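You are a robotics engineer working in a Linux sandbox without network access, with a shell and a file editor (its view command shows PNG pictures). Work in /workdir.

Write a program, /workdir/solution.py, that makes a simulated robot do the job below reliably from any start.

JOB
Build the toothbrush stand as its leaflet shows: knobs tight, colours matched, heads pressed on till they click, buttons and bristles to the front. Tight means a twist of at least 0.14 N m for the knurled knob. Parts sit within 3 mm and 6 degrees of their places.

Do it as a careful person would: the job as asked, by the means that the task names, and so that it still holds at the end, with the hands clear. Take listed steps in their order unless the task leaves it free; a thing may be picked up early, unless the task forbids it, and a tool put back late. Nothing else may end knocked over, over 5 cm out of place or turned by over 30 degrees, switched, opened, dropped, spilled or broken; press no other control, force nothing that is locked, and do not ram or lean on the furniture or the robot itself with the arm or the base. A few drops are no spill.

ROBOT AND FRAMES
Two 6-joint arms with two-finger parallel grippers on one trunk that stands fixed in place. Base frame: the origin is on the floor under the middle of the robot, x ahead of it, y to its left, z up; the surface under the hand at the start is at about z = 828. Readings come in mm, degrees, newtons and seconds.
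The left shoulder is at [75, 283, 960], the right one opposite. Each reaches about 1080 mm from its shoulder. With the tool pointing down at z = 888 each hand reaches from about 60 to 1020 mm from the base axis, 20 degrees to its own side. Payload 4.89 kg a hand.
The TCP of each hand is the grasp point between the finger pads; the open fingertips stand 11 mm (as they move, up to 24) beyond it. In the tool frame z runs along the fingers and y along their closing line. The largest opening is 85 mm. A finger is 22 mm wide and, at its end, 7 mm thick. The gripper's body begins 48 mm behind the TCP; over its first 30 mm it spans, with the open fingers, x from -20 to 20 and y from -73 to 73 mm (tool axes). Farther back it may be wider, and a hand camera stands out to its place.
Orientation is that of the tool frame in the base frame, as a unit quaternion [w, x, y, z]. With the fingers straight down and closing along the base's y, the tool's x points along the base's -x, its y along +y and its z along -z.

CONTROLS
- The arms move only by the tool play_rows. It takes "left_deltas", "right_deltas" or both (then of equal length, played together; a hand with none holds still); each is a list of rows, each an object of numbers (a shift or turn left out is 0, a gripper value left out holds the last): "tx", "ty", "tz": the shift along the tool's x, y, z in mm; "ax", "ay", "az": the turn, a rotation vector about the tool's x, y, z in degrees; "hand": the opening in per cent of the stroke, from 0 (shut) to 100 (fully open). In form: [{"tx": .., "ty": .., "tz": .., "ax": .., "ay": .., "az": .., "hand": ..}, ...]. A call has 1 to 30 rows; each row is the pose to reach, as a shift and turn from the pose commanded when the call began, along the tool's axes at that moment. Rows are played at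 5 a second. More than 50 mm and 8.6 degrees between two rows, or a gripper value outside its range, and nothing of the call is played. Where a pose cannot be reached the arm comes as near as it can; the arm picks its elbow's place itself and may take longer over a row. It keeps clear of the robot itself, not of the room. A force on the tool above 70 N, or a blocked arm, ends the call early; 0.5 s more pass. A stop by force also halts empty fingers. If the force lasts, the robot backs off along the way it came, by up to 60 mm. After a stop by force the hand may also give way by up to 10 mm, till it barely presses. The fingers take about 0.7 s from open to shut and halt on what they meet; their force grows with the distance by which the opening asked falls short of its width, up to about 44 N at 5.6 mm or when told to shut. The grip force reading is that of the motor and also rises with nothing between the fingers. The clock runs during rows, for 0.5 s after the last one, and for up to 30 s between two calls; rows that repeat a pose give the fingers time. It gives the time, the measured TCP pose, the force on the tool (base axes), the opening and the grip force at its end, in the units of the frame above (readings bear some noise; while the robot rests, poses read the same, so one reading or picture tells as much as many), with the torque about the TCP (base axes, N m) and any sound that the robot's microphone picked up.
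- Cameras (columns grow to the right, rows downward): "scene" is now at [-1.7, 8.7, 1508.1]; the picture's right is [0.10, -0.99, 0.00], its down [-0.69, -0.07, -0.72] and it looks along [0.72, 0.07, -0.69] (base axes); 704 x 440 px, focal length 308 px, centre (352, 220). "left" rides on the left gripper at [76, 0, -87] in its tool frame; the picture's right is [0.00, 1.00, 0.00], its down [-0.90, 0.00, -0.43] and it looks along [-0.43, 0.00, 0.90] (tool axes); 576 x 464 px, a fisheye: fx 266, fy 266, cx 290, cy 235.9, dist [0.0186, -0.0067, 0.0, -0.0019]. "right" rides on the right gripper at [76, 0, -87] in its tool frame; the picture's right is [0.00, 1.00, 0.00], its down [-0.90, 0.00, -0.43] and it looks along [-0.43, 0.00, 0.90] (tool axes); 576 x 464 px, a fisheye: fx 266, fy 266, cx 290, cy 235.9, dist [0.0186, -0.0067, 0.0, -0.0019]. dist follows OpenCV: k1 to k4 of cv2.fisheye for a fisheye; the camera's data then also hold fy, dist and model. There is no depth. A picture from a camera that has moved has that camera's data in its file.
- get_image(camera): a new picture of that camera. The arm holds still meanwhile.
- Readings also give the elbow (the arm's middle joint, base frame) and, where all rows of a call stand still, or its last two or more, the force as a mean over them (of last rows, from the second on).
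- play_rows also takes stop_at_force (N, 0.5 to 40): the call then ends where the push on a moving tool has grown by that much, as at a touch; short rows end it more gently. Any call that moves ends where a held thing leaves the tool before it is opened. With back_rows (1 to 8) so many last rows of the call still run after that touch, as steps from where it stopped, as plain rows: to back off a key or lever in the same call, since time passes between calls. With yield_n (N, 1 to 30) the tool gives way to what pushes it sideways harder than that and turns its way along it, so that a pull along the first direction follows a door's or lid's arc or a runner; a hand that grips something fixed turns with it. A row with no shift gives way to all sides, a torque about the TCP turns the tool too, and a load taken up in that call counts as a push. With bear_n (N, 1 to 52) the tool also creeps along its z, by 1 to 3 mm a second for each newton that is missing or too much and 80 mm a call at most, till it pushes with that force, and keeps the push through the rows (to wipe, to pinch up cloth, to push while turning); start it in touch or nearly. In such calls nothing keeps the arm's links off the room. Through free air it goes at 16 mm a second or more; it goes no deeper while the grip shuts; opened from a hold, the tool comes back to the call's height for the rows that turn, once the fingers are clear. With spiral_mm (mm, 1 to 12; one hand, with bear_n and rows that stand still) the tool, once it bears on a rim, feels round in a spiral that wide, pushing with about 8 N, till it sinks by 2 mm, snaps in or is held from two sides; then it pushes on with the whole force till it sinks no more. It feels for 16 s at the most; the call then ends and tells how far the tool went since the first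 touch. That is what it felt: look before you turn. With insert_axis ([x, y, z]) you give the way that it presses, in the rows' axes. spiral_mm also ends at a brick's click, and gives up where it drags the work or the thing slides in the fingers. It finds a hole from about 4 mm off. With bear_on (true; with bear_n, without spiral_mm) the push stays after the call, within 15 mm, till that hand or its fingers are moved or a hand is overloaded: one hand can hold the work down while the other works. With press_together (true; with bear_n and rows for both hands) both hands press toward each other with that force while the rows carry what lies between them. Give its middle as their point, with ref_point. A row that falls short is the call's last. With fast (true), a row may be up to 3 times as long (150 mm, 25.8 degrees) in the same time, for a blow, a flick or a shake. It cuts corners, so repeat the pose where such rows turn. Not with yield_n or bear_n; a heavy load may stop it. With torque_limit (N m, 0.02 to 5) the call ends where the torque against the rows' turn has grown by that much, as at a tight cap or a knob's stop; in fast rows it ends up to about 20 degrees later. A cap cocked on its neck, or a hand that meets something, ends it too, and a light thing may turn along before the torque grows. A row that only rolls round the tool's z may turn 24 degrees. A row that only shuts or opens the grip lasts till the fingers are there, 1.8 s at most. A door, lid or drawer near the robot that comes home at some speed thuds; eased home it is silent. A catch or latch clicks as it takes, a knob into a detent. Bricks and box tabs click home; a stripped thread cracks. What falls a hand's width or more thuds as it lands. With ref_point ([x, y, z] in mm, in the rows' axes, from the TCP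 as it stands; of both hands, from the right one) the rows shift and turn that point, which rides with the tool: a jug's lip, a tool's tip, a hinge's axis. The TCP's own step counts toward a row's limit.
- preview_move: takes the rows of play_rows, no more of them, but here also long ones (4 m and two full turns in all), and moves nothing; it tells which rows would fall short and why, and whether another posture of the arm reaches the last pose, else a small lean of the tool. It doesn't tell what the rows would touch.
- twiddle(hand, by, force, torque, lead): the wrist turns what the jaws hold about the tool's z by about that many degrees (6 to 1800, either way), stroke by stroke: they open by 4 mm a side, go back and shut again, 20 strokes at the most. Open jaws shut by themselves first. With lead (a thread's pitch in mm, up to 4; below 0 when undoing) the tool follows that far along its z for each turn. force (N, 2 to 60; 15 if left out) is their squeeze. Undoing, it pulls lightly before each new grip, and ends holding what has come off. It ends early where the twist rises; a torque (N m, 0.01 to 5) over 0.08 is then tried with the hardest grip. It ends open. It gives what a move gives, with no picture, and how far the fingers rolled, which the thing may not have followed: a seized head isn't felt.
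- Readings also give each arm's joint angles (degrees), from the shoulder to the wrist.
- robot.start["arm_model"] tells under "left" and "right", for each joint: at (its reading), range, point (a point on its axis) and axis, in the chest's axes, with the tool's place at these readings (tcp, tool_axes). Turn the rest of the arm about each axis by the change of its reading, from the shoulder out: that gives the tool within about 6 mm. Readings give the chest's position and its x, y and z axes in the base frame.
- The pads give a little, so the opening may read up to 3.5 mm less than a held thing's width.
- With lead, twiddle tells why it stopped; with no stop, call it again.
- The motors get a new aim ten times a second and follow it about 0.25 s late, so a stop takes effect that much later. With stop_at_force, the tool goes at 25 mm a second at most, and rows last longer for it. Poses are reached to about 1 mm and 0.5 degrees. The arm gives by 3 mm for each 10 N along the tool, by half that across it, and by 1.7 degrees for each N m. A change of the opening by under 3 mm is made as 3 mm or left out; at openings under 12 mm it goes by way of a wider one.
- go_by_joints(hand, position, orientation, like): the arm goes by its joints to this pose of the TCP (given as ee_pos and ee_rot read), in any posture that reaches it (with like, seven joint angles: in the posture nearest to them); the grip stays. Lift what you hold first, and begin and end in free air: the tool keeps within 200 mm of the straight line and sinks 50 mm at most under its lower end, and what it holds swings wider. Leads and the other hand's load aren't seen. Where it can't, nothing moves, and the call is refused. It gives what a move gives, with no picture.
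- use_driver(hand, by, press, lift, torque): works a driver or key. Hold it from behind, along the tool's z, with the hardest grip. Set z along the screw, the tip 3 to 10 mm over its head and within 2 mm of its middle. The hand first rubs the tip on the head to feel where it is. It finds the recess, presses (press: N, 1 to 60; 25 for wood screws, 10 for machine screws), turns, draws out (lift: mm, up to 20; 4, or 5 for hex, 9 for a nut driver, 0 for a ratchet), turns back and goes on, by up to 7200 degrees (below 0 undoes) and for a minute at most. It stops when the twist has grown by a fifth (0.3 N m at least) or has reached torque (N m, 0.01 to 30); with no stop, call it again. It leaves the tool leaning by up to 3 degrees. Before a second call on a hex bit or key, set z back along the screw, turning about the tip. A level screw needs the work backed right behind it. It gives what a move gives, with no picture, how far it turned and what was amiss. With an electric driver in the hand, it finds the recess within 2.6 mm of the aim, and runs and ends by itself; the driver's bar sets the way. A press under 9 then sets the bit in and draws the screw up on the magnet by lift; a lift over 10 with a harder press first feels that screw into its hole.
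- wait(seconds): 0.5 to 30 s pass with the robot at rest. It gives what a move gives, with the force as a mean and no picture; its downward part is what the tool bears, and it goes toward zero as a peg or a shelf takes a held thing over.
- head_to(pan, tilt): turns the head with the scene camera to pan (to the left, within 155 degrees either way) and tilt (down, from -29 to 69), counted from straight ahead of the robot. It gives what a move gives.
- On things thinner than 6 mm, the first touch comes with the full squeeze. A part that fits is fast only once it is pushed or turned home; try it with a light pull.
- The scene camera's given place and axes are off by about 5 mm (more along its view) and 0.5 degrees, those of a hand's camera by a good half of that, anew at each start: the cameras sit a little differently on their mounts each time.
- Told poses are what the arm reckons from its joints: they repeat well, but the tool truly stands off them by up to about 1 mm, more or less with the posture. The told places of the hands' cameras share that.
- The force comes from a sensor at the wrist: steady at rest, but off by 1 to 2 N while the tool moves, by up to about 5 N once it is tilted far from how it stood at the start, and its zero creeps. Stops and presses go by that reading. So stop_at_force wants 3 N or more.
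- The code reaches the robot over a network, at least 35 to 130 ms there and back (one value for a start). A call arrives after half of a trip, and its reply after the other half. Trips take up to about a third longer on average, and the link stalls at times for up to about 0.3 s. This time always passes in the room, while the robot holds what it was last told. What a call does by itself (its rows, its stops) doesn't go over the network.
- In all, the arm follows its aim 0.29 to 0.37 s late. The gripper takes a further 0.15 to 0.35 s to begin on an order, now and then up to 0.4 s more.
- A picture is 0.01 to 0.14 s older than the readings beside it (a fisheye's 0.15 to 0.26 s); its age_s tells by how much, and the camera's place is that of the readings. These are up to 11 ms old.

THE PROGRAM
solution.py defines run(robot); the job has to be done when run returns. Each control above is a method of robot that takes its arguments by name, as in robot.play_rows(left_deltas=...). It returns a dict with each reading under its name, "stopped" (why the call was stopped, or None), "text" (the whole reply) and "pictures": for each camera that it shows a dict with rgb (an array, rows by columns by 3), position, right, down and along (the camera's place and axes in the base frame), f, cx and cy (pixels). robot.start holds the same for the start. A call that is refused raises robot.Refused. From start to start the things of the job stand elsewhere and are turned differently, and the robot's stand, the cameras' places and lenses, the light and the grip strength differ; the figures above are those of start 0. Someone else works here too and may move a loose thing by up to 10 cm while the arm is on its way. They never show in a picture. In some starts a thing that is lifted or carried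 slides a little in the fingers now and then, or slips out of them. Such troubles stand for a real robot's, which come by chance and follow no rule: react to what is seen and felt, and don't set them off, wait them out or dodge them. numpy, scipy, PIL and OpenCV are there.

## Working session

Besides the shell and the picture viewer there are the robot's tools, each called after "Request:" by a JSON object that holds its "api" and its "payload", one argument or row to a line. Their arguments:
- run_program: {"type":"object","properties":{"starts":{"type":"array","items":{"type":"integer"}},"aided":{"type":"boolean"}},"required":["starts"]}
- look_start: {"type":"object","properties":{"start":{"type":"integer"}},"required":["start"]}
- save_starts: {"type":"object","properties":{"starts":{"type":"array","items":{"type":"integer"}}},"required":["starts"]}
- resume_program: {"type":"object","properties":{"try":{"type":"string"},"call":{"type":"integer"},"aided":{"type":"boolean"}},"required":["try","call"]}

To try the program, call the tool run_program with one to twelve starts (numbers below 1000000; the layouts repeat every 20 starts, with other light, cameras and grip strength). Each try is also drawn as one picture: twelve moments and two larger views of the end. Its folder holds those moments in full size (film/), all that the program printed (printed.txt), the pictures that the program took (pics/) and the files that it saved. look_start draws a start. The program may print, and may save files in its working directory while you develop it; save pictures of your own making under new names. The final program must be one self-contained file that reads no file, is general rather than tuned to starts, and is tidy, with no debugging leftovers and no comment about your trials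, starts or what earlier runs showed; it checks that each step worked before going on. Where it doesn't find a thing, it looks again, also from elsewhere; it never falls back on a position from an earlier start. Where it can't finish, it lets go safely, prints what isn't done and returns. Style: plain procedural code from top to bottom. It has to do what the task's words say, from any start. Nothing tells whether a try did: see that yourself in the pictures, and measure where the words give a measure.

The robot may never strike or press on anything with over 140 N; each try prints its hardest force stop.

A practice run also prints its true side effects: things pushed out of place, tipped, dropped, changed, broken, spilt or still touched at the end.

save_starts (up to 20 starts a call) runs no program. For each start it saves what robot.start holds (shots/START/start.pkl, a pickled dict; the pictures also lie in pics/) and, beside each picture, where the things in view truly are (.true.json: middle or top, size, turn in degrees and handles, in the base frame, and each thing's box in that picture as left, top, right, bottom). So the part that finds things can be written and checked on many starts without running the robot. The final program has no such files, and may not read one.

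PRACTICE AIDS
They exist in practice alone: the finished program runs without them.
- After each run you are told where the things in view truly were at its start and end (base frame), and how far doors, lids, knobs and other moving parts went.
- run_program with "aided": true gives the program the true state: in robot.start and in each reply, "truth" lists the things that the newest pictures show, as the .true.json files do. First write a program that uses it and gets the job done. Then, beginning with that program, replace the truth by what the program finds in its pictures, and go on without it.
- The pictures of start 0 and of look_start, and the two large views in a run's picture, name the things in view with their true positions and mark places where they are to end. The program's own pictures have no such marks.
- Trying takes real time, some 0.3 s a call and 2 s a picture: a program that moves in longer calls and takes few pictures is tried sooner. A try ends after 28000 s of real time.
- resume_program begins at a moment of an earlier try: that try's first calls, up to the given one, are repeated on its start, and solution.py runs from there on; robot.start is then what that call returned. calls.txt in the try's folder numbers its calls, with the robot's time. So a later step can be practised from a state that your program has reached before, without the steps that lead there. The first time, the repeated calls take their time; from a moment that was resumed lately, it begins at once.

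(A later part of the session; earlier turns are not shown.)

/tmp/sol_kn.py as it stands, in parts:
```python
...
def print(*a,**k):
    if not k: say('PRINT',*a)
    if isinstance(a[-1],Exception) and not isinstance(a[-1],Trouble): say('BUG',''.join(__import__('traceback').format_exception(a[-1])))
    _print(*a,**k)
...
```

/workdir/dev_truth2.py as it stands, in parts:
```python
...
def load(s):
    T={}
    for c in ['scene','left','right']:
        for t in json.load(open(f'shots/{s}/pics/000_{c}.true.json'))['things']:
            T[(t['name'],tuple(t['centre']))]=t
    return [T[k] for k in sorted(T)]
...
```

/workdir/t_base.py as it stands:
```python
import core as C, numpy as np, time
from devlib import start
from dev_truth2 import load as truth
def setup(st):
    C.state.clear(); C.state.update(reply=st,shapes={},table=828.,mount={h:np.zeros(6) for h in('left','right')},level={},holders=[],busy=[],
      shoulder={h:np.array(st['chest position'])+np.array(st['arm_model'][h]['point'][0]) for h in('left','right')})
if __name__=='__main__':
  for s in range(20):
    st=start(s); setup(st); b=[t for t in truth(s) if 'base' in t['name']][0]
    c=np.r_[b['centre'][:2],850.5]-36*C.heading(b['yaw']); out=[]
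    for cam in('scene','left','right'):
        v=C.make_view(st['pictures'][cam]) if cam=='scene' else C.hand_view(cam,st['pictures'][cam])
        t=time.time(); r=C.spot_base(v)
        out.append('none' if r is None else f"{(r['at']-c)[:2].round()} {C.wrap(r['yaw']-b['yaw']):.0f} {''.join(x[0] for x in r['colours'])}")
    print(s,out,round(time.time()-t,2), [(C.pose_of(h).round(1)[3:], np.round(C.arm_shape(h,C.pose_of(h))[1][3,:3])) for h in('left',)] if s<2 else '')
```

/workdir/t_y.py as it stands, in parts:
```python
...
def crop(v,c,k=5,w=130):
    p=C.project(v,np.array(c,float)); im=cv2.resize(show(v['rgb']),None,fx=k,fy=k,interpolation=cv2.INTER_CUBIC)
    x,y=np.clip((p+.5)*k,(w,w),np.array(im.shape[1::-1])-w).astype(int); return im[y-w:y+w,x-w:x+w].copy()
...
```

View /workdir/v/f406.png

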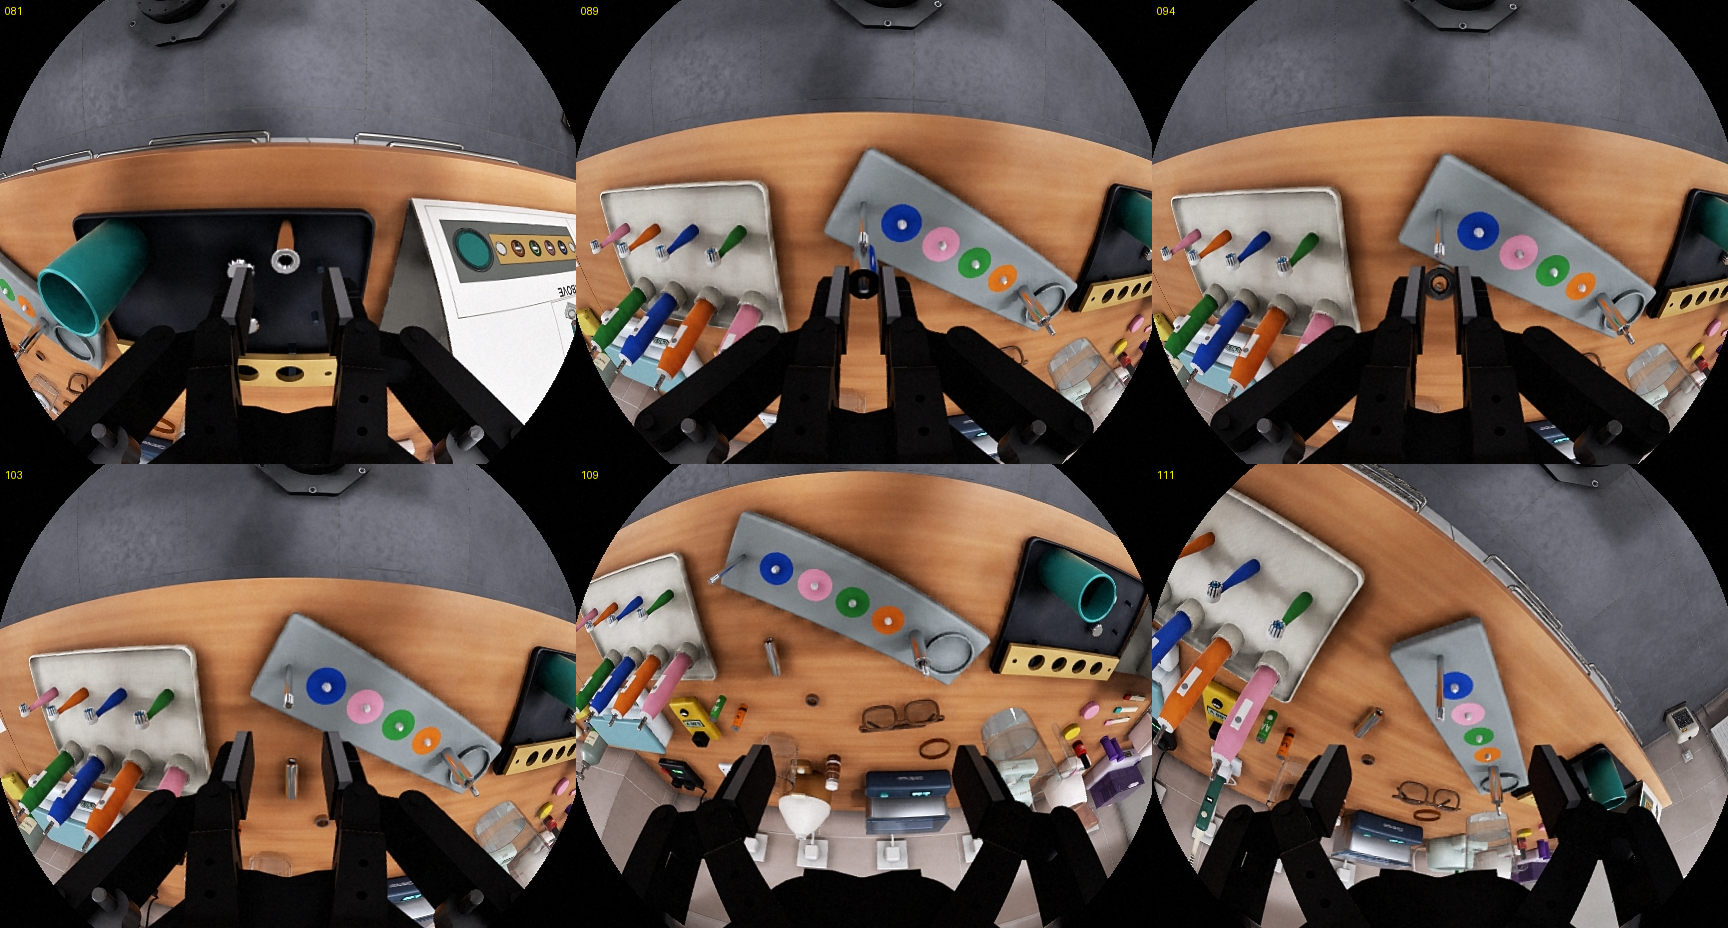

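```bash
cd /workdir && sed -n 1619,1856p solution.py; cat runs/053_start406/pics/089_left.json; sed -n 2132,2162p solution.py
```

```text
# ---------------------------------------------------------------- taking and placing

NUDGES = [np.zeros(3)] * 2 + [radius * heading(angle + first) for radius, first in ((1.6, 0), (3.0, 30))
                              for angle in (180, 0, 60, -120, -60, 120)]
GRIP_PLAY = {  # how far a part may well sit off in the fingers: ahead, aside, up, and turned about those
    "spacer": (0.7, 0.7, 3, 0, 0, 0), "knob": (0.7, 0.7, 3, 0, 0, 0), "plate": (4, 3, 2, 0.5, 4, 2),
    "handle": (0.3, 0.8, 3, 0.3, 1, 0), "head": (1, 1.5, 2, 0.5, 0.5, 0), "beaker": (3, 1.5, 2, 0.5, 2, 0),
}
SEAT_PLAY = {  # the same on the stand
    "spacer": (0.7, 0.7, 1.2, 0, 0, 0), "knob": (0.5, 0.5, 4, 0, 0, 0), "plate": (4, 4, 4, 2, 2, 2),
    "handle": (0.4, 0.4, 4, 1, 1, 0), "head": (1.5, 1.5, 3, 0.3, 0.3, 0), "beaker": (3, 3, 3, 6, 6, 0),
}
SLIDES = {"spacer": 35, "handle": 60, "beaker": 25}  # how far these may slide down and still be held
SLIDE_PLAY, SWING_PLAY = (0.1, 0.5, 3, 0.2, 0.3, 0), (0.5, 1, 3, 2, 2, 0)
SEATED_WITHIN = {"spacer": 40.0, "plate": 5.0, "handle": 5.0, "knob": 2.8, "head": 3.0, "beaker": 2.5}


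def holds(part):
    """Whether the fingers, told to shut, still have the part between them; a handle or head may hang by its thin end."""
    return opening_of(part["held"]) > (2.5 if part["kind"] in HOLDERS else grasp_of(part)[2] - 4.5)


def in_hand(part):
    """Notes and returns where the held part's foot now is."""
    place, axes = measured(part["held"])
    part["at"], part["axes"] = place + axes @ part["grip"][0], axes @ part["grip"][1]
    return part["at"]


def look_for_beaker(hand, beaker):
    """Looks for the beaker from higher up, where the fingers do not hide it."""
    lift(hand, 80)
    beaker["lost"] = not find_upright(look_around(hand, beaker["at"], SEARCH_LOOKS[:2]), beaker, beaker["at"], 105)
    if beaker["lost"]:
        search(beaker)


def look_again(hand, part):
    """Looks at a part from just above, and at the beaker if it is near; returns whether the way down is as planned."""
    views, before = [look(hand)], part["at"]
    if not find_upright(views, part, before, 25, (before[2] - floor_under(before),)):
        raise Trouble("the %s is not where it was" % name_of(part))
    moved = np.linalg.norm(part["at"] - before)
    if moved > 6 and part["kind"] == "head":
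        part["fallen"] = True
        raise Trouble("the %s has been moved, and may have been turned" % name_of(part))
    for beaker in parts_of("beaker", placed=False, lost=False):
        before = beaker["at"]
        if beaker is part or not upright(beaker) or np.linalg.norm(before - part["at"]) > 220:
            continue
        if not find_upright(views, beaker, before, 105) and not part.get("looked round"):
            part["looked round"] = True
            look_for_beaker(hand, beaker)
            return False
        moved = max(moved, np.linalg.norm(beaker["at"] - before))
    return moved < 6


def take(hand, part, pose, fresh):
    """Grips the part, after one more look unless it was just seen. Returns False if it has to be planned anew."""
    use(hand)
    height, before = clear_height(part, pose), part["at"]
    above = raised(pose, height)
    if not fresh and part["kind"] == "head" and pose[4] > 5:  # from straight above it would hide itself
        above = within_reach(hand, make_pose(above, pose[3]), 3)
    travel(hand, above, wide(part))
    if not fresh and not look_again(hand, part):
        return False
    pose = pose + np.r_[part["at"] - before, 0, 0]
    part.setdefault("tried", []).append(pose)
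    if abs(above[4] - pose[4]) > 1:
        glide(hand, [raised(pose, height)])
    entry = pose - np.r_[12 * tool_axes(pose)[:, 2], 0, 0] if by_web(part) else raised(pose, height - 14)
    glide(hand, [entry, pose], step=14, stop_at_force=10)
    if not -3.6 < set_opening(hand, 0) - grasp_of(part)[2] < 4:
        part.setdefault("missed", []).append(middle_of(part))
        raise Trouble("the fingers missed the %s" % name_of(part))
    offset, axes = grip_at(part, *measured(hand))
    squared = Rotation.align_vectors([axes[:, 2] * (1, 0, 1)], [axes[:, 2]])[0].as_matrix()
    part.update(held=hand, grip=(offset * (1, 0, 1), squared @ axes))  # the pads centre and square it
    return True


def lift(hand, height):
    glide(hand, [within_reach(hand, raised(pose_of(hand), height), 0)], step=15 if len(carried(hand)) else 25)


def sideways_lean(hand):
    return np.degrees(np.arcsin(measured(hand)[1][2, 1]))


def rock(hand, part, by, rise):
    """Leans the hand sideways about the foot of the part in its fingers, and raises it."""
    move = np.array([UP * rise, heading(pose_of(hand)[3]) * by]) @ measured(hand)[1]
    count, pivot = int(abs(by) / 8) + 1, part["grip"][0] + 9 * part["grip"][1][:, 2]
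    if play(hand, [make_row(*move * k / count) for k in range(1, count + 1)], ref_point=pivot.tolist())["stopped"]:
        raise Trouble("the %s hand was stopped while rocking the %s" % (hand, name_of(part)))


def rock_out(hand, part):
    """Pulls at a wedged part and rocks it from side to side, with a new grip for each stroke, till it is free."""
    for way in (1, -1) * 10:
        rise = 7.0
        rock(hand, part, 0, rise)
        for _ in range(14):
            loose, far_enough = np.linalg.norm(force_on(hand)) < 7, way * sideways_lean(hand) > 24
            if loose and rise > 24:
                return
            if far_enough and not loose:
                break
            more = np.clip(0.4 * (force_on(hand)[2] + 20), -3, 8)
            rock(hand, part, 0 if far_enough else 7 * way, more)
            rise += more
        rock(hand, part, -9 * way, -8)
        set_opening(hand, 30)
        rock(hand, part, 0, 8 - rise)
        set_opening(hand, 0)
    raise Trouble("the %s is stuck" % name_of(part))


def work_loose(part):
    """Gets a gripped part off the tray's rim, while the other hand holds the tray down."""
    hand, helper, foot = part["held"], other(part["held"]), part["at"]
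    part["fallen"] = True
    state["busy"] = [post(foot, 35, 80), post(foot + UP * 80, 100, 400)]
    try:
        pose = pressing_pose(helper, foot)
        travel(helper, raised(pose, 40), 0)
        glide(helper, [raised(pose, 8), raised(pose, -10)])
        for _ in range(5):
            shift(helper, -UP * np.clip(0.3 * (48 - force_on(helper)[2]), -8, 8))
        rock_out(hand, part)
    except Trouble:
        part["held"] = False
        set_opening(hand, 45)
        raise
    finally:
        rock(hand, part, -sideways_lean(hand), 25)
        lift(helper, 70)
        park(helper)
        state["busy"] = []


def fit_held(view, part, height, swing, play, reaches):
    """Fits the held part, supposing that the fingertips have it at that height and that it has swung so far about them."""
    tool = measured(part["held"])[1]
    pinch, outline = part["at"] + pinch_height(part) * part["axes"][:, 2], outline_of(part)
    axes = Rotation.from_rotvec(swing * tool[:, 1], degrees=True).as_matrix() @ part["axes"]
    frame = np.stack([np.cross(tool[:, 1], axes[:, 2]), tool[:, 1], axes[:, 2]], 1)
    at, axes, share, count = fit_outline([view], lambda view, at, axes: outline(view, at - height * axes[:, 2], axes),
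                                         pinch, axes, play, reaches, frame)
    return at - height * axes[:, 2], axes, share, count


def pinch_height(part):
    offset, axes = part["grip"]
    return (20 * UP - offset) @ axes[:, 2]


def measure_grip(view, part):
    """Measures how the part sits in the fingers, if the view shows it; a long part may have slid down or swung."""
    kind, height, foot = part["kind"], pinch_height(part), in_hand(part)
    if kind in SLIDES:
        slid = [fit_held(view, part, height + slide, 0, SLIDE_PLAY, (4, 2)) for slide in range(0, SLIDES[kind], 5)]
        best = max(slid, key=lambda fit: fit[3])
        if best[3] > slid[0][3] + 4:
            height += (foot - best[0]) @ part["axes"][:, 2]
    best = fit_held(view, part, height, 0, GRIP_PLAY[kind], (5, 2.5, 1.5))
    if kind == "handle" and best[2] < 0.4:
        swung = max((fit_held(view, part, height, swing, SWING_PLAY, (6, 3, 1.5))
                     for height in range(85, 135, 6) for swing in range(-42, 43, 6)), key=lambda fit: fit[3])
        best = swung if swung[3] > max(best[3] + 12, 40) else best
    if best[2] > 0.25:
        part.update(at=best[0], axes=best[1])
        part["grip"] = grip_at(part, *measured(part["held"]))


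def poise(part, foot, yaw, yaws):
    """Brings the held part upright, its foot to the point, turned to whichever yaw allowed is nearest."""
    hand, plate = part["held"], part["kind"] == "plate"
    if yaws is not None:
        yaw = min(tool_yaws(part["grip"], yaws), key=lambda option: abs(option - yaw), default=yaw)
    risen = raised(pose_of(hand), max(foot[2] - in_hand(part)[2], 0))
    glide(hand, [risen, pose_for(part["grip"], foot, yaw)], step=20, stop_at_force=20)
    for _ in range(3):
        miss, twist = foot - in_hand(part), plate * (yaw - pose_of(hand)[3])
        if np.hypot(miss[0], miss[1]) + 1.85 * abs(twist) < (0.85 if plate else 0.65):
            break
        if plate:
            glide(hand, [pose_of(hand) + np.r_[miss, twist, 0]])
        else:
            shift(hand, miss)


def feel_down(part, level, force):
    """Lowers the held part till it touches; returns how far above the level its foot then is."""
    shift(part["held"], UP * (level - in_hand(part)[2]), stop_at_force=force)
    if not holds(part):
        raise Trouble("the %s slipped out" % name_of(part))
    return in_hand(part)[2] - level


def hover(part, yaw):
    """Carries the held part to just above its place, finding the stand anew if need be; returns a view from there."""
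    hand, kind = part["held"], part["kind"]
    for again in (False, True):
        if again:
            locate_stand(hand)
        foot, entry, _, _ = seat_target(part)
        pose = pose_for(part["grip"], foot + UP * (entry + 12 + SAG.get(kind, 0)), yaw)
        if kind in SAG:
            pose = within_reach(hand, pose, 0)
        elif by_web(part):  # the plate is held beside the discs, so as not to hide them
            pose[:3] += 20 * heading(yaw)
        elif kind == "plate":
            pose[:3] -= 70 * heading(yaw + 90) * np.sign(heading(yaw + 90)[0])
        travel(hand, pose)
        view = look(hand)
        if follow_stand([view]) or kind == "beaker":  # the beaker hides most of the stand
            break
    return view


def aim(view, part):
    """Measures the held part in the view; returns where its foot is to go."""
    measure_grip(view, part)
    if part["kind"] == "handle" and part["axes"][2, 2] < 0.99:
        raise Trouble("the %s has swung in the fingers" % name_of(part))
    foot = seat_target(part)[0]
    if part["kind"] == "head":
        handle = parts_of("handle", colour=part["colour"])[0]
        at, axes, share, _ = fit_outline([view], outline_of(handle), seat_target(handle)[0], np.eye(3),
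                                         (1.5, 1.5, 0, 0.7, 0.7, 0), (5, 2.5, 1.5))
        if share > 0.3:
            foot = at + axes[:, 2] * SEAT["head"][0]
    return foot


{"position": [572.6, -84.7, 1070.7], "right": [-0.0, 1.0, 0.0003], "down": [0.8978, -0.0001, 0.4403], "along": [0.4403, 0.0003, -0.8978], "f": 266.0, "cx": 290.0, "cy": 235.9, "fy": 266.0, "dist": [0.0186, -0.0067, 0.0, -0.0019], "model": "fisheye", "age_s": 0.211}def recover(part):
    """Frees the hand after a mishap, and finds out where the stand is and whether the part is on it."""
    hand, kind = state["working"], part["kind"]
    call("wait", seconds=1.0)
    seat, entry, _, _ = seat_target(part)
    if part.get("held"):
        in_hand(part)
    near_seat = "at" in part and np.linalg.norm((part["at"] - seat)[:2]) < 60
    if part.get("held") and holds(part) and not part.get("placed"):
        lift(hand, max(25, near_seat * (seat[2] + entry + 12 - part["at"][2])))
        measure_grip(look(hand), part)
        targets = standing_targets(part) + lying_targets(part)
        longer = part["grip"][0] + 3 * UP, part["grip"][1]  # the fingertips may well touch down with it
        _, target, yaw = best_placing(hand, part, longer, targets, obstacles(), pose_of(hand)[3])
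        if target is not None:
            part["fallen"] = part.get("fallen") or bool(target[3])
            set_down(part, target, yaw)
            locate_stand(hand)
            return
        feel_down(part, state["table"], 4)
    if kind == "spacer" and near_seat and np.linalg.norm((part["at"] - seat)[:2]) < 4:
        part["placed"] = part.get("placed") or part["at"][2] < seat[2] + entry - 5
    part.update(fallen=bool(part.get("fallen") or part.get("held") or near_seat), held=False, lost=True)
    set_opening(hand, max(wide(part), opening_of(hand)))
    lift(hand, 60)
    if near_seat:
        views = locate_stand(hand)
        if not (kind == "knob" and part.get("placed")):  # the fingers tell better whether a knob is still on
            inspect(views + look_around(hand, seat + UP * SIZE[kind][1] / 2, SEAT_LOOKS), part)
        part["lost"] = not part["placed"]
```

```bash
cd /workdir && cat t_n.py | head -80; cat src/dev.txt; for d in runs/04[0346]_* runs/052_*; do grep -H "Mishap" $d/printed.txt 2>/dev/null | cut -c1-150; done | sed 's/runs\///; s/\/printed.txt//' | head -70
```

```text
import core as C, numpy as np, pickle, cv2, sys, copy
from t_base import setup
from devlib import start
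def load(d):
    D=pickle.load(open(f'runs/{d}/data.pkl','rb')); s=int(d.split('start')[1]); setup(start(s%20))
    C.state.update(mount=D['mount'],trays=D['trays'],table=D['table']); return D
def view(D,n,state=True):
    k=D['views'][n]; v={a:b for a,b in k.items() if a not in ('png','free','parts','base')}
    v['rgb']=cv2.imdecode(k['png'],1).astype(np.float32)/255
    v['free']=np.unpackbits(k['free'])[:v['rgb'][...,0].size].reshape(v['rgb'].shape[:2]).astype(np.float32)
    if state:
        C.state['parts']=copy.deepcopy(k['parts']); C.state['base']=copy.deepcopy(k['base'])
    return v
def cur(D,n): return C.state['parts'][D['views'][n]['part']]
def show(rgb,g=0.7): return (255*np.clip(rgb,0,1)**g).astype(np.uint8)[:,:,::-1].copy()
def tile(ims,cols,out='v/a.png'):
    ims=list(ims)
    while len(ims)%cols: ims.append(ims[0]*0)
    cv2.imwrite(out,np.vstack([np.hstack(ims[i:i+cols]) for i in range(0,len(ims),cols)]))
def label(im,t): cv2.putText(im,str(t),(5,15),0,.5,(0,255,255),1); return im
def sheet(D,ns,cols=3,scale=1):
    tile([label(cv2.resize(show(view(D,n,False)['rgb']),None,fx=scale,fy=scale,interpolation=cv2.INTER_AREA),f"{n} {D['views'][n]['tag']}") for n in ns],cols)
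def draw(v,outline,at,axes,reach=2,k=3,w=190,h=240):
    im=cv2.resize(show(v['rgb']),None,fx=k,fy=k,interpolation=cv2.INTER_CUBIC); P=[]
    for s in outline(v,at,axes):
        if not len(s[0]): continue
        n,o,f,sight=C.find_edges(v,s,reach)
        for p,q,ok in zip(C.project(v,s[0]),C.project(v,s[0]+n*o[:,None]),f):
            cv2.circle(im,tuple(((p+.5)*k).astype(int)),1,(0,0,255),-1); P.append((p+.5)*k)
            if ok: cv2.circle(im,tuple(((q+.5)*k).astype(int)),1,(0,255,255),-1)
    c=np.clip((np.min(P,0)+np.max(P,0))/2,(w,h),np.array(im.shape[1::-1])-(w,h)).astype(int); return im[c[1]-h:c[1]+h,c[0]-w:c[0]+w].copy()
def tr(v,part):
    c=[t for t in (v['truth'] or []) if part['kind'] in t['name'] and part.get('colour','') in t['name'] and 'tray' not in t['name']]
    if not c: return None
    mid=part['at']+part['axes'][:,2]*C.SIZE[part['kind']][1]/2
    return min(c,key=lambda t:np.linalg.norm(t['centre']-mid))
def named(v,n): return [t for t in (v['truth'] or []) if n in t['name']]
if __name__=='__main__':
    D=load(sys.argv[1]); sheet(D,[int(a) for a in sys.argv[2:]])


import pickle,inspect as _insp,time as _time
OUT=open('out.txt','w'); KEPT=[]; FITS=[]
def say(*a): _print(f"{state['reply']['time']:6.1f}",*a,file=OUT); OUT.flush()
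def r1(x,n=1): return np.round(np.asarray(x,float),n).tolist()
def dump(): pickle.dump(dict(views=KEPT,truth=state['robot'].start.get('truth'),mount=state['mount'],trays=state['trays'],table=state['table'],edge=state.get('edge'),holders=state['holders']),open('data.pkl','wb'))
def look(camera):
    r=state["robot"].get_image(camera=camera); picture=r["pictures"][camera]; state['LT']=r.get('truth')
    v=make_view(picture) if camera == "scene" else hand_view(camera, picture)
    k={a:b for a,b in v.items() if a not in('rgb','free')}
    k.update(png=cv2.imencode('.png',picture['rgb'],[cv2.IMWRITE_PNG_COMPRESSION,1])[1],free=np.packbits(v['free']>0),truth=r.get('truth'),hand=camera,time=state['reply']['time'],
             tag='/'.join(f.function for f in _insp.stack(0)[1:3]),part=state.get('DEVPART'),parts=pickle.loads(pickle.dumps(state['parts'])),base=dict(state.get('base',{})))
    KEPT.append(k); return v
def true_of(part):
    c=[t for t in (state.get('LT') or []) if part['kind'] in t['name'] and part.get('colour','') in t['name'] and 'tray' not in t['name']]
    if not c or 'at' not in part: return ''
    mid=part['at']+part['axes'][:,2]*SIZE[part['kind']][1]/2
    t=min(c,key=lambda t:np.linalg.norm(t['centre']-mid))
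    return f"err {r1(mid-t['centre'])} yaw {wrap(yaw_of(part)-t['yaw']):.1f} lean {np.degrees(np.arccos(min(1,part['axes'][2,2]))):.1f}/{t['tilt']}"
def fits():
    s=' '.join(f'{a:.2f}({b})' for a,b in (FITS if len(FITS)<7 else FITS[:3]+FITS[-3:])); FITS.clear(); return s
def hook(name,after):
    f=globals()[name]
    def g(*a,**k):
        try: r=f(*a,**k)
        except Trouble as e: say('  !',name,e,fits()); raise
        after(r,*a,**k); return r
    globals()[name]=g
def status(h): return f"{r1(pose_of(h))} F={r1(force_on(h))} op={opening_of(h):.1f}"
def _call(r,name,**k):
    extra=[l for l in r['text'].split('\n') if l and not any(l.startswith(p) for p in('time','left_','right_','chest','head ','truth','left joints allow','right joints allow'))]
    extra=[l for l in extra if 'changed by as much as was asked' not in l]
    if extra: say('    >',name,extra)
    if name=='twiddle': say('    twiddled',status(k['hand']),r[k['hand']+'_ft_torque'])
hook('call',_call)
LAST=[None]
hook('fit_outline',lambda r,*a,**k:(FITS.append((r[2],r[3])),LAST.__setitem__(0,r[0])))
hook('fit_mount',lambda r,h,v:(FITS.clear(),say('mount',h,r,r1(state['mount'][h],2),r1(state['base']['at']),round(state['base']['yaw'],2))))
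hook('spot_tray',lambda r,*a:say('tray',r and (r1(r['at']),r['yaw'])))
hook('find_upright',lambda r,v,p,*a:say(' find',name_of(p),r,r1(p.get('at',0)),true_of(p),fits(),f'v{len(KEPT)-1}'))
hook('measure_grip',lambda r,v,p:say(' grip',r1(p['grip'][0]),true_of(p),fits(),f'v{len(KEPT)-1}'))
hook('follow_stand',lambda r,*a:say(' stand',r,r1(state['base']['at']),round(state['base']['yaw'],2),fits()))
hook('inspect',lambda r,v,p:say(' inspect',name_of(p),p['placed'],p['done'],r1(p['at']-seat_target(p)[0]),true_of(p),'z',round(LAST[0][2]-seat_target(p)[0][2],1),fits(),f'v{len(KEPT)-1}'))
hook('aim',lambda r,v,p:p['kind']=='head' and say(' aim',r1(r-seat_target(p)[0]),fits()))
hook('find_lying',lambda r,v,p,*a:say(' lying',name_of(p),r,r1(p.get('at',0)),r1(p['axes'][:,2],2) if r else '',true_of(p),fits(),f'v{len(KEPT)-1}'))
hook('examine',lambda r,p:say(' examined',r,true_of(p),r1(p['axes'][:,2],2)))
hook('choose_grip',lambda r,p,t:say(' plan',r and (r[0],r1(r[1],0),round(r[3]),r1(r[2][0],0),r[2][3])))
hook('choose_pinch',lambda r,p:say(' PINCH',r and (r[0],r1(r[1],0),round(r[2]),r1(r[3],0)),r1(p['axes'][:,2],2)))
hook('move_clear',lambda r,p:say(' moved clear',r1(middle_of(p))))
hook('set_opening',lambda r,h,o:o==0 and _insp.stack(0)[2].function=='move_clear' and say(' pinched',status(h)))
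hook('poise',lambda r,p,f,*a:say(' poise miss',r1(f-in_hand(p)),status(p['held'])))
hook('feel_down',lambda r,p,l,f:say(' down',f,'N left',round(r,1),status(p['held'])))
hook('take',lambda r,h,*a:say(' took',r,status(h)))
hook('roll',lambda r,h,by,**k:k and say('  roll',round(by),status(h),r[h+'_ft_torque'],r[h+'_gripper_force']))
hook('press_head',lambda r,p:say(' pressed',status(p['held'])))
hook('label_yaw',lambda r,v,p:(FITS.clear(),say(' label',None if r is None else round(wrap(r-state['base']['yaw']),1),true_of(dict(p,axes=yaw_axes(r or 0))),f'v{len(KEPT)-1}')))
hook('bristle_yaw',lambda r,v,p:say(' facing',r,true_of(dict(p,axes=yaw_axes(r or 0)))))
hook('travel',lambda r,*a,**k:None)
_print=print
def print(*a,**k):
    if not k: say('PRINT',*a)
    if isinstance(a[-1],Exception) and not isinstance(a[-1],Trouble): say('BUG',''.join(__import__('traceback').format_exception(a[-1])))
    _print(*a,**k)
_install=install
def install(part,along):
    state['DEVPART']=[p is part for p in state['parts']].index(True); say('INSTALL',name_of(part),along,f'cpu {_time.process_time():.0f}'); _install(part,along); dump()
_recover=recover
def recover(part): say('RECOVER',status(state['working'])); _recover(part)
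_run=run
def run(robot):
    try: _run(robot); say('END')
    finally: dump()
040_start223:Mishap: the knob is not where it was
040_start225:Mishap: the left hand was stopped: stopped in row 6 (left hand): the held thing left the tool; the commanded pose is now
040_start225:Mishap: the knob is not where it was
040_start228:Mishap: the spacer slipped out
043_start237:Mishap: the knob does not go into its place
043_start239:Mishap: the knob is not where it was
043_start239:Mishap: the left hand was stopped: stopped in row 23 (left hand): the held thing left the tool; the commanded pose is no
043_start240:Mishap: the knob is not where it was
043_start241:Mishap: the left hand was stopped: stopped in row 6 (left hand): the held thing left the tool; the commanded pose is now
043_start243:Mishap: the knob is not where it was
044_start247:Mishap: the knob is not where it was
044_start247:Mishap: the blue handle does not go into its place
044_start247:Mishap: the blue handle is not where it was
044_start250:Mishap: the spacer is not where it was
044_start250:Mishap: the left hand was stopped: stopped in row 29 (left hand): the held thing left the tool; the commanded pose is no
044_start250:Mishap: the fingers missed the plate
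044_start253:Mishap: the left hand was stopped: stopped in row 6 (left hand): the held thing left the tool; the commanded pose is now
044_start254:Mishap: the pink handle does not go into its place
044_start254:Mishap: the pink handle is not where it was
044_start254:Mishap: the blue head has been moved, and may have been turned
044_start254:Mishap: the green head has been moved, and may have been turned
044_start254:Mishap: the orange head has been moved, and may have been turned
046_start259:Mishap: the knob is not where it was
046_start259:Mishap: the left hand was stopped: stopped in row 19 (left hand): the held thing left the tool; the commanded pose is no
046_start262:Mishap: the knob is not where it was
046_start267:Mishap: the knob is not where it was
046_start267:Mishap: the left hand was stopped: stopped in row 13 (left hand): the held thing left the tool; the commanded pose is no
046_start267:Mishap: there is no way to take the knob
046_start267:Mishap: there is no way to take the knob
046_start267:Mishap: there is no way to take the knob
046_start267:Mishap: there is no way to take the knob
046_start267:Mishap: there is no way to take the knob
046_start267:Mishap: there is no way to take the knob
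052_start295:Mishap: the knob is not where it was
052_start296:Mishap: the right hand was stopped: stopped in row 30 (right hand): the held thing left the tool; the commanded pose is 
```

```bash
cd /workdir && python3 - <<'E'
from PIL import Image, ImageDraw
import json,glob
fs=['runs/053_start406/pics/072_left.png','runs/053_start406/pics/089_left.png','runs/053_start406/pics/094_left.png']
o=Image.new('RGB',(500*3,800))
for i,f in enumerate(fs):
    im=Image.open(f).convert('RGB').crop((240,170,340,330)).resize((500,800),Image.BICUBIC)
    im=im.point(lambda v:int(255*(v/255)**0.65))
    print(f,json.load(open(f.replace('png','json')))['position'])
    ImageDraw.Draw(im).text((5,5),f[-12:],fill='yellow')
    o.paste(im,(i*500,0))
o.save('v/f406b.png')
E
sed -n '45,83p' runs/053_start406/calls.txt | tr '\n' ';'; grep -h -A8 "INSTALL spacer" runs/052_start28[5-7]/out.txt | cut -c1-200 | head -60
```

```text
runs/053_start406/pics/072_left.png [683.7, 140.0, 1070.8]
runs/053_start406/pics/089_left.png [572.6, -84.7, 1070.7]
runs/053_start406/pics/094_left.png [571.9, -85.6, 1062.2]
45 75.7 s play_rows;46 75.8 s get_image;47 79.0 s play_rows;48 79.1 s get_image;49 82.9 s play_rows;50 83.0 s get_image;51 87.5 s play_rows;52 87.6 s get_image;53 90.8 s play_rows;54 92.3 s play_rows;55 94.3 s play_rows;56 101.1 s play_rows;57 101.2 s get_image;58 102.6 s play_rows;59 107.0 s play_rows;60 108.5 s play_rows;61 110.5 s play_rows;62 110.6 s get_image;63 114.2 s play_rows;64 114.3 s get_image;65 117.5 s play_rows;66 119.3 s play_rows;67 121.3 s play_rows;68 129.0 s play_rows;69 132.8 s play_rows;70 132.9 s get_image;71 134.3 s play_rows;72 135.9 s play_rows;73 137.0 s play_rows;74 137.2 s get_image;75 139.6 s play_rows;76 140.8 s play_rows;77 143.4 s play_rows;78 144.6 s play_rows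;79 146.0 s play_rows;80 147.6 s play_rows;81 148.9 s play_rows;82 149.0 s get_image;83 150.7 s wait;  82.3 INSTALL spacer 106.0 cpu 5
  82.3  plan ('left', [757.0, 470.0, 879.0, 0.0, 0.0], 0, [775.0, 151.0, 850.0], 0)
  85.5  find spacer True [757.1, 469.9, 831.9] err [-0.9, -0.1, 0.4] yaw 150.0 lean 0.0/0 0.98(47) 0.56(27) v24
  85.5  find beaker True [694.0, 362.2, 831.9] err [0.0, 0.2, 0.4] yaw -178.0 lean 0.0/0 0.78(71) v24
  90.3  took True [756.7, 470.0, 879.3, -0.1, 0.0] F=[0.0, -0.2, 0.4] op=15.6
  98.6  stand True [757.9, 46.8, 850.4] 80.64 1.00(192)
  98.6  grip [-0.4, -0.1, 47.2] err [-1.1, 0.6, 0.3] yaw 149.1 lean 0.3/0 0.95(38) 0.88(36) 0.20(8) 0.17(8) 0.17(8) 0.95(38) v25
  99.9  poise miss [0.3, 0.4, -0.0] [774.4, 151.3, 975.1, 0.0, 0.0] F=[0.2, -0.1, -0.2] op=15.6
 104.2  down 4 N left 2.7 [774.7, 151.3, 897.3, 0.0, 0.0] F=[-0.3, 0.0, 0.9] op=15.6
--
 107.1 INSTALL spacer -106.0 cpu 5
 107.1  plan ('left', [688.0, 491.0, 879.0, 45.0, 0.0], 30, [741.0, -58.0, 850.0], 0)
 110.7  find spacer True [687.6, 491.0, 831.9] err [-1.4, 0.0, 0.4] yaw -3.0 lean 0.0/0 0.96(46) 0.26(11) v27
 110.7  find beaker True [694.0, 362.4, 831.9] err [-0.0, 0.4, 0.4] yaw -178.0 lean 0.0/0 0.87(79) v27
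 115.7  took True [687.6, 490.5, 878.8, 45.0, -0.1] F=[-0.1, 0.0, 0.5] op=14.9
 127.7  stand True [757.7, 47.3, 850.4] 80.61 1.00(192)
 127.7  grip [-0.1, 0.5, 46.0] err [-1.5, 0.3, 0.5] yaw -1.9 lean 0.2/0 0.89(34) 0.61(23) 0.31(12) 0.19(8) 0.19(8) 0.95(36) v28
 129.1  poise miss [0.3, -0.2, 0.5] [739.9, -57.5, 973.3, 30.2, -0.3] F=[-0.4, 0.2, -0.3] op=14.9
 133.2  down 4 N left 3.6 [739.8, -57.6, 896.9, 30.2, -0.3] F=[0.1, -1.0, 1.0] op=14.9
--
  82.7 INSTALL spacer 106.0 cpu 5
  82.7  plan ('left', [645.0, 333.0, 880.0, 90.0, 0.0], 30, [751.0, 100.0, 851.0], 0)
  88.1  find spacer True [644.5, 332.5, 832.7] err [0.5, -0.5, 1.2] yaw 152.0 lean 0.0/0 0.94(45) 0.46(22) v24
  88.1  find beaker True [646.3, 271.2, 832.7] err [0.3, -0.8, 1.2] yaw 84.0 lean 0.0/0 0.97(35) v24
  93.2  took True [644.0, 332.4, 879.7, 90.0, -0.3] F=[0.4, -0.2, 0.5] op=16.1
 101.9  stand True [700.8, 7.0, 851.2] 61.43 1.00(192)
 101.9  grip [0.0, -0.0, 45.9] err [0.0, -0.3, 1.4] yaw 151.3 lean 0.1/0 0.75(30) 0.72(29) 0.32(12) 0.13(5) 0.15(6) 0.95(38) v25
 103.4  poise miss [0.3, -0.4, 0.2] [751.0, 100.3, 974.5, 29.7, -0.3] F=[0.4, -0.3, 0.1] op=16.1
 107.8  down 4 N left 3.5 [751.3, 99.9, 897.7, 29.7, -0.3] F=[0.2, -0.4, 0.5] op=16.1
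--
 111.4 INSTALL spacer -106.0 cpu 5
 111.4  plan ('left', [627.0, 414.0, 880.0, -0.0, 0.0], 0, [650.0, -86.0, 851.0], 0)
 115.0  find spacer True [626.7, 414.5, 832.7] err [0.7, -0.5, 1.2] yaw 39.0 lean 0.0/0 0.88(42) 0.77(20) v27
 115.0  find beaker True [647.4, 270.6, 832.7] err [1.4, -1.4, 1.2] yaw 84.0 lean 0.0/0 0.67(62) v27
 120.0  took True [627.3, 414.1, 879.3, 0.0, -0.1] F=[0.1, 0.0, 0.8] op=14.8
 133.4  stand True [700.2, 6.7, 851.2] 61.43 1.00(192)
 133.4  grip [0.6, -0.3, 45.4] err [-0.2, -0.4, 1.8] yaw 44.0 lean 0.3/1 0.81(30) 0.68(26) 0.31(12) 0.14(6) 0.17(8) 0.89(33) v28
 134.9  poise miss [-0.2, 0.4, -0.1] [650.2, -86.3, 974.2, 0.1, -0.1] F=[0.0, -0.2, 0.2] op=14.8
 136.6  down 4 N left 65.9 [650.0, -86.2, 959.5, 0.1, -0.1] F=[0.1, 0.0, -0.5] op=14.8
--
  81.7 INSTALL spacer -106.0 cpu 5
  81.7  plan ('left', [655.0, 314.0, 879.0, 15.0, 0.0], 15, [666.0, 170.0, 850.0], 0)
  85.4  find spacer True [654.9, 314.3, 831.7] err [-0.1, 0.3, 0.2] yaw 167.0 lean 0.0/0 1.00(48) 0.21(10) v24
  85.4  find beaker True [600.3, 256.6, 831.7] err [0.3, -0.4, 0.2] yaw -113.0 lean 0.0/0 0.90(77) v24
  90.5  took True [654.6, 314.5, 879.3, 15.1, -0.1] F=[-0.2, 0.1, 0.3] op=14.8
  97.1  stand True [657.6, 63.9, 850.2] -94.56 1.00(192)
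  97.1  grip [-0.2, -0.3, 46.8] err [0.6, 0.1, 0.2] yaw 167.0 lean 0.1/0 0.84(32) 0.78(29) 0.20(8) 0.22(9) 0.15(6) 0.84(31) v25
  99.8  poise miss [-0.1, -0.5, -0.2] [665.8, 170.4, 974.7, 15.1, -0.1] F=[-0.2, 0.3, -0.2] op=14.8
 104.1  down 4 N left 2.9 [666.0, 170.1, 896.9, 15.1, -0.1] F=[-0.5, 0.5, 0.6] op=14.8
--
 107.7 INSTALL spacer 106.0 cpu 5
 107.7  plan ('left', [612.0, 459.0, 879.0, -75.0, 0.0], -30, [649.0, -42.0, 850.0], 0)
 112.5  find spacer True [612.6, 459.5, 831.7] err [0.6, 0.5, 0.2] yaw 151.0 lean 0.0/0 0.90(43) 0.54(26) v27
 112.5  find beaker False [600.3, 256.6, 831.7] err [0.3, -0.4, 0.2] yaw -113.0 lean 0.0/0  v27
 121.6  find beaker True [600.3, 256.5, 831.7] err [0.3, -0.5, 0.2] yaw -113.0 lean 0.0/0 0.87(158) v29
 121.6  took False [600.7, 257.0, 1011.0, 65.3, -0.1] F=[-0.6, 0.6, -0.1] op=85.0
 121.6  plan ('left', [613.0, 459.0, 879.0, -75.0, 0.0], -30, [649.0, -42.0, 850.0], 0)
 126.8  find spacer True [612.6, 459.4, 831.7] err [0.6, 0.4, 0.2] yaw 151.0 lean 0.0/0 0.98(47) 0.60(29) v30
 126.8  find beaker False [600.3, 256.5, 831.7] err [0.3, -0.5, 0.2] yaw -113.0 lean 0.0/0  v30
```

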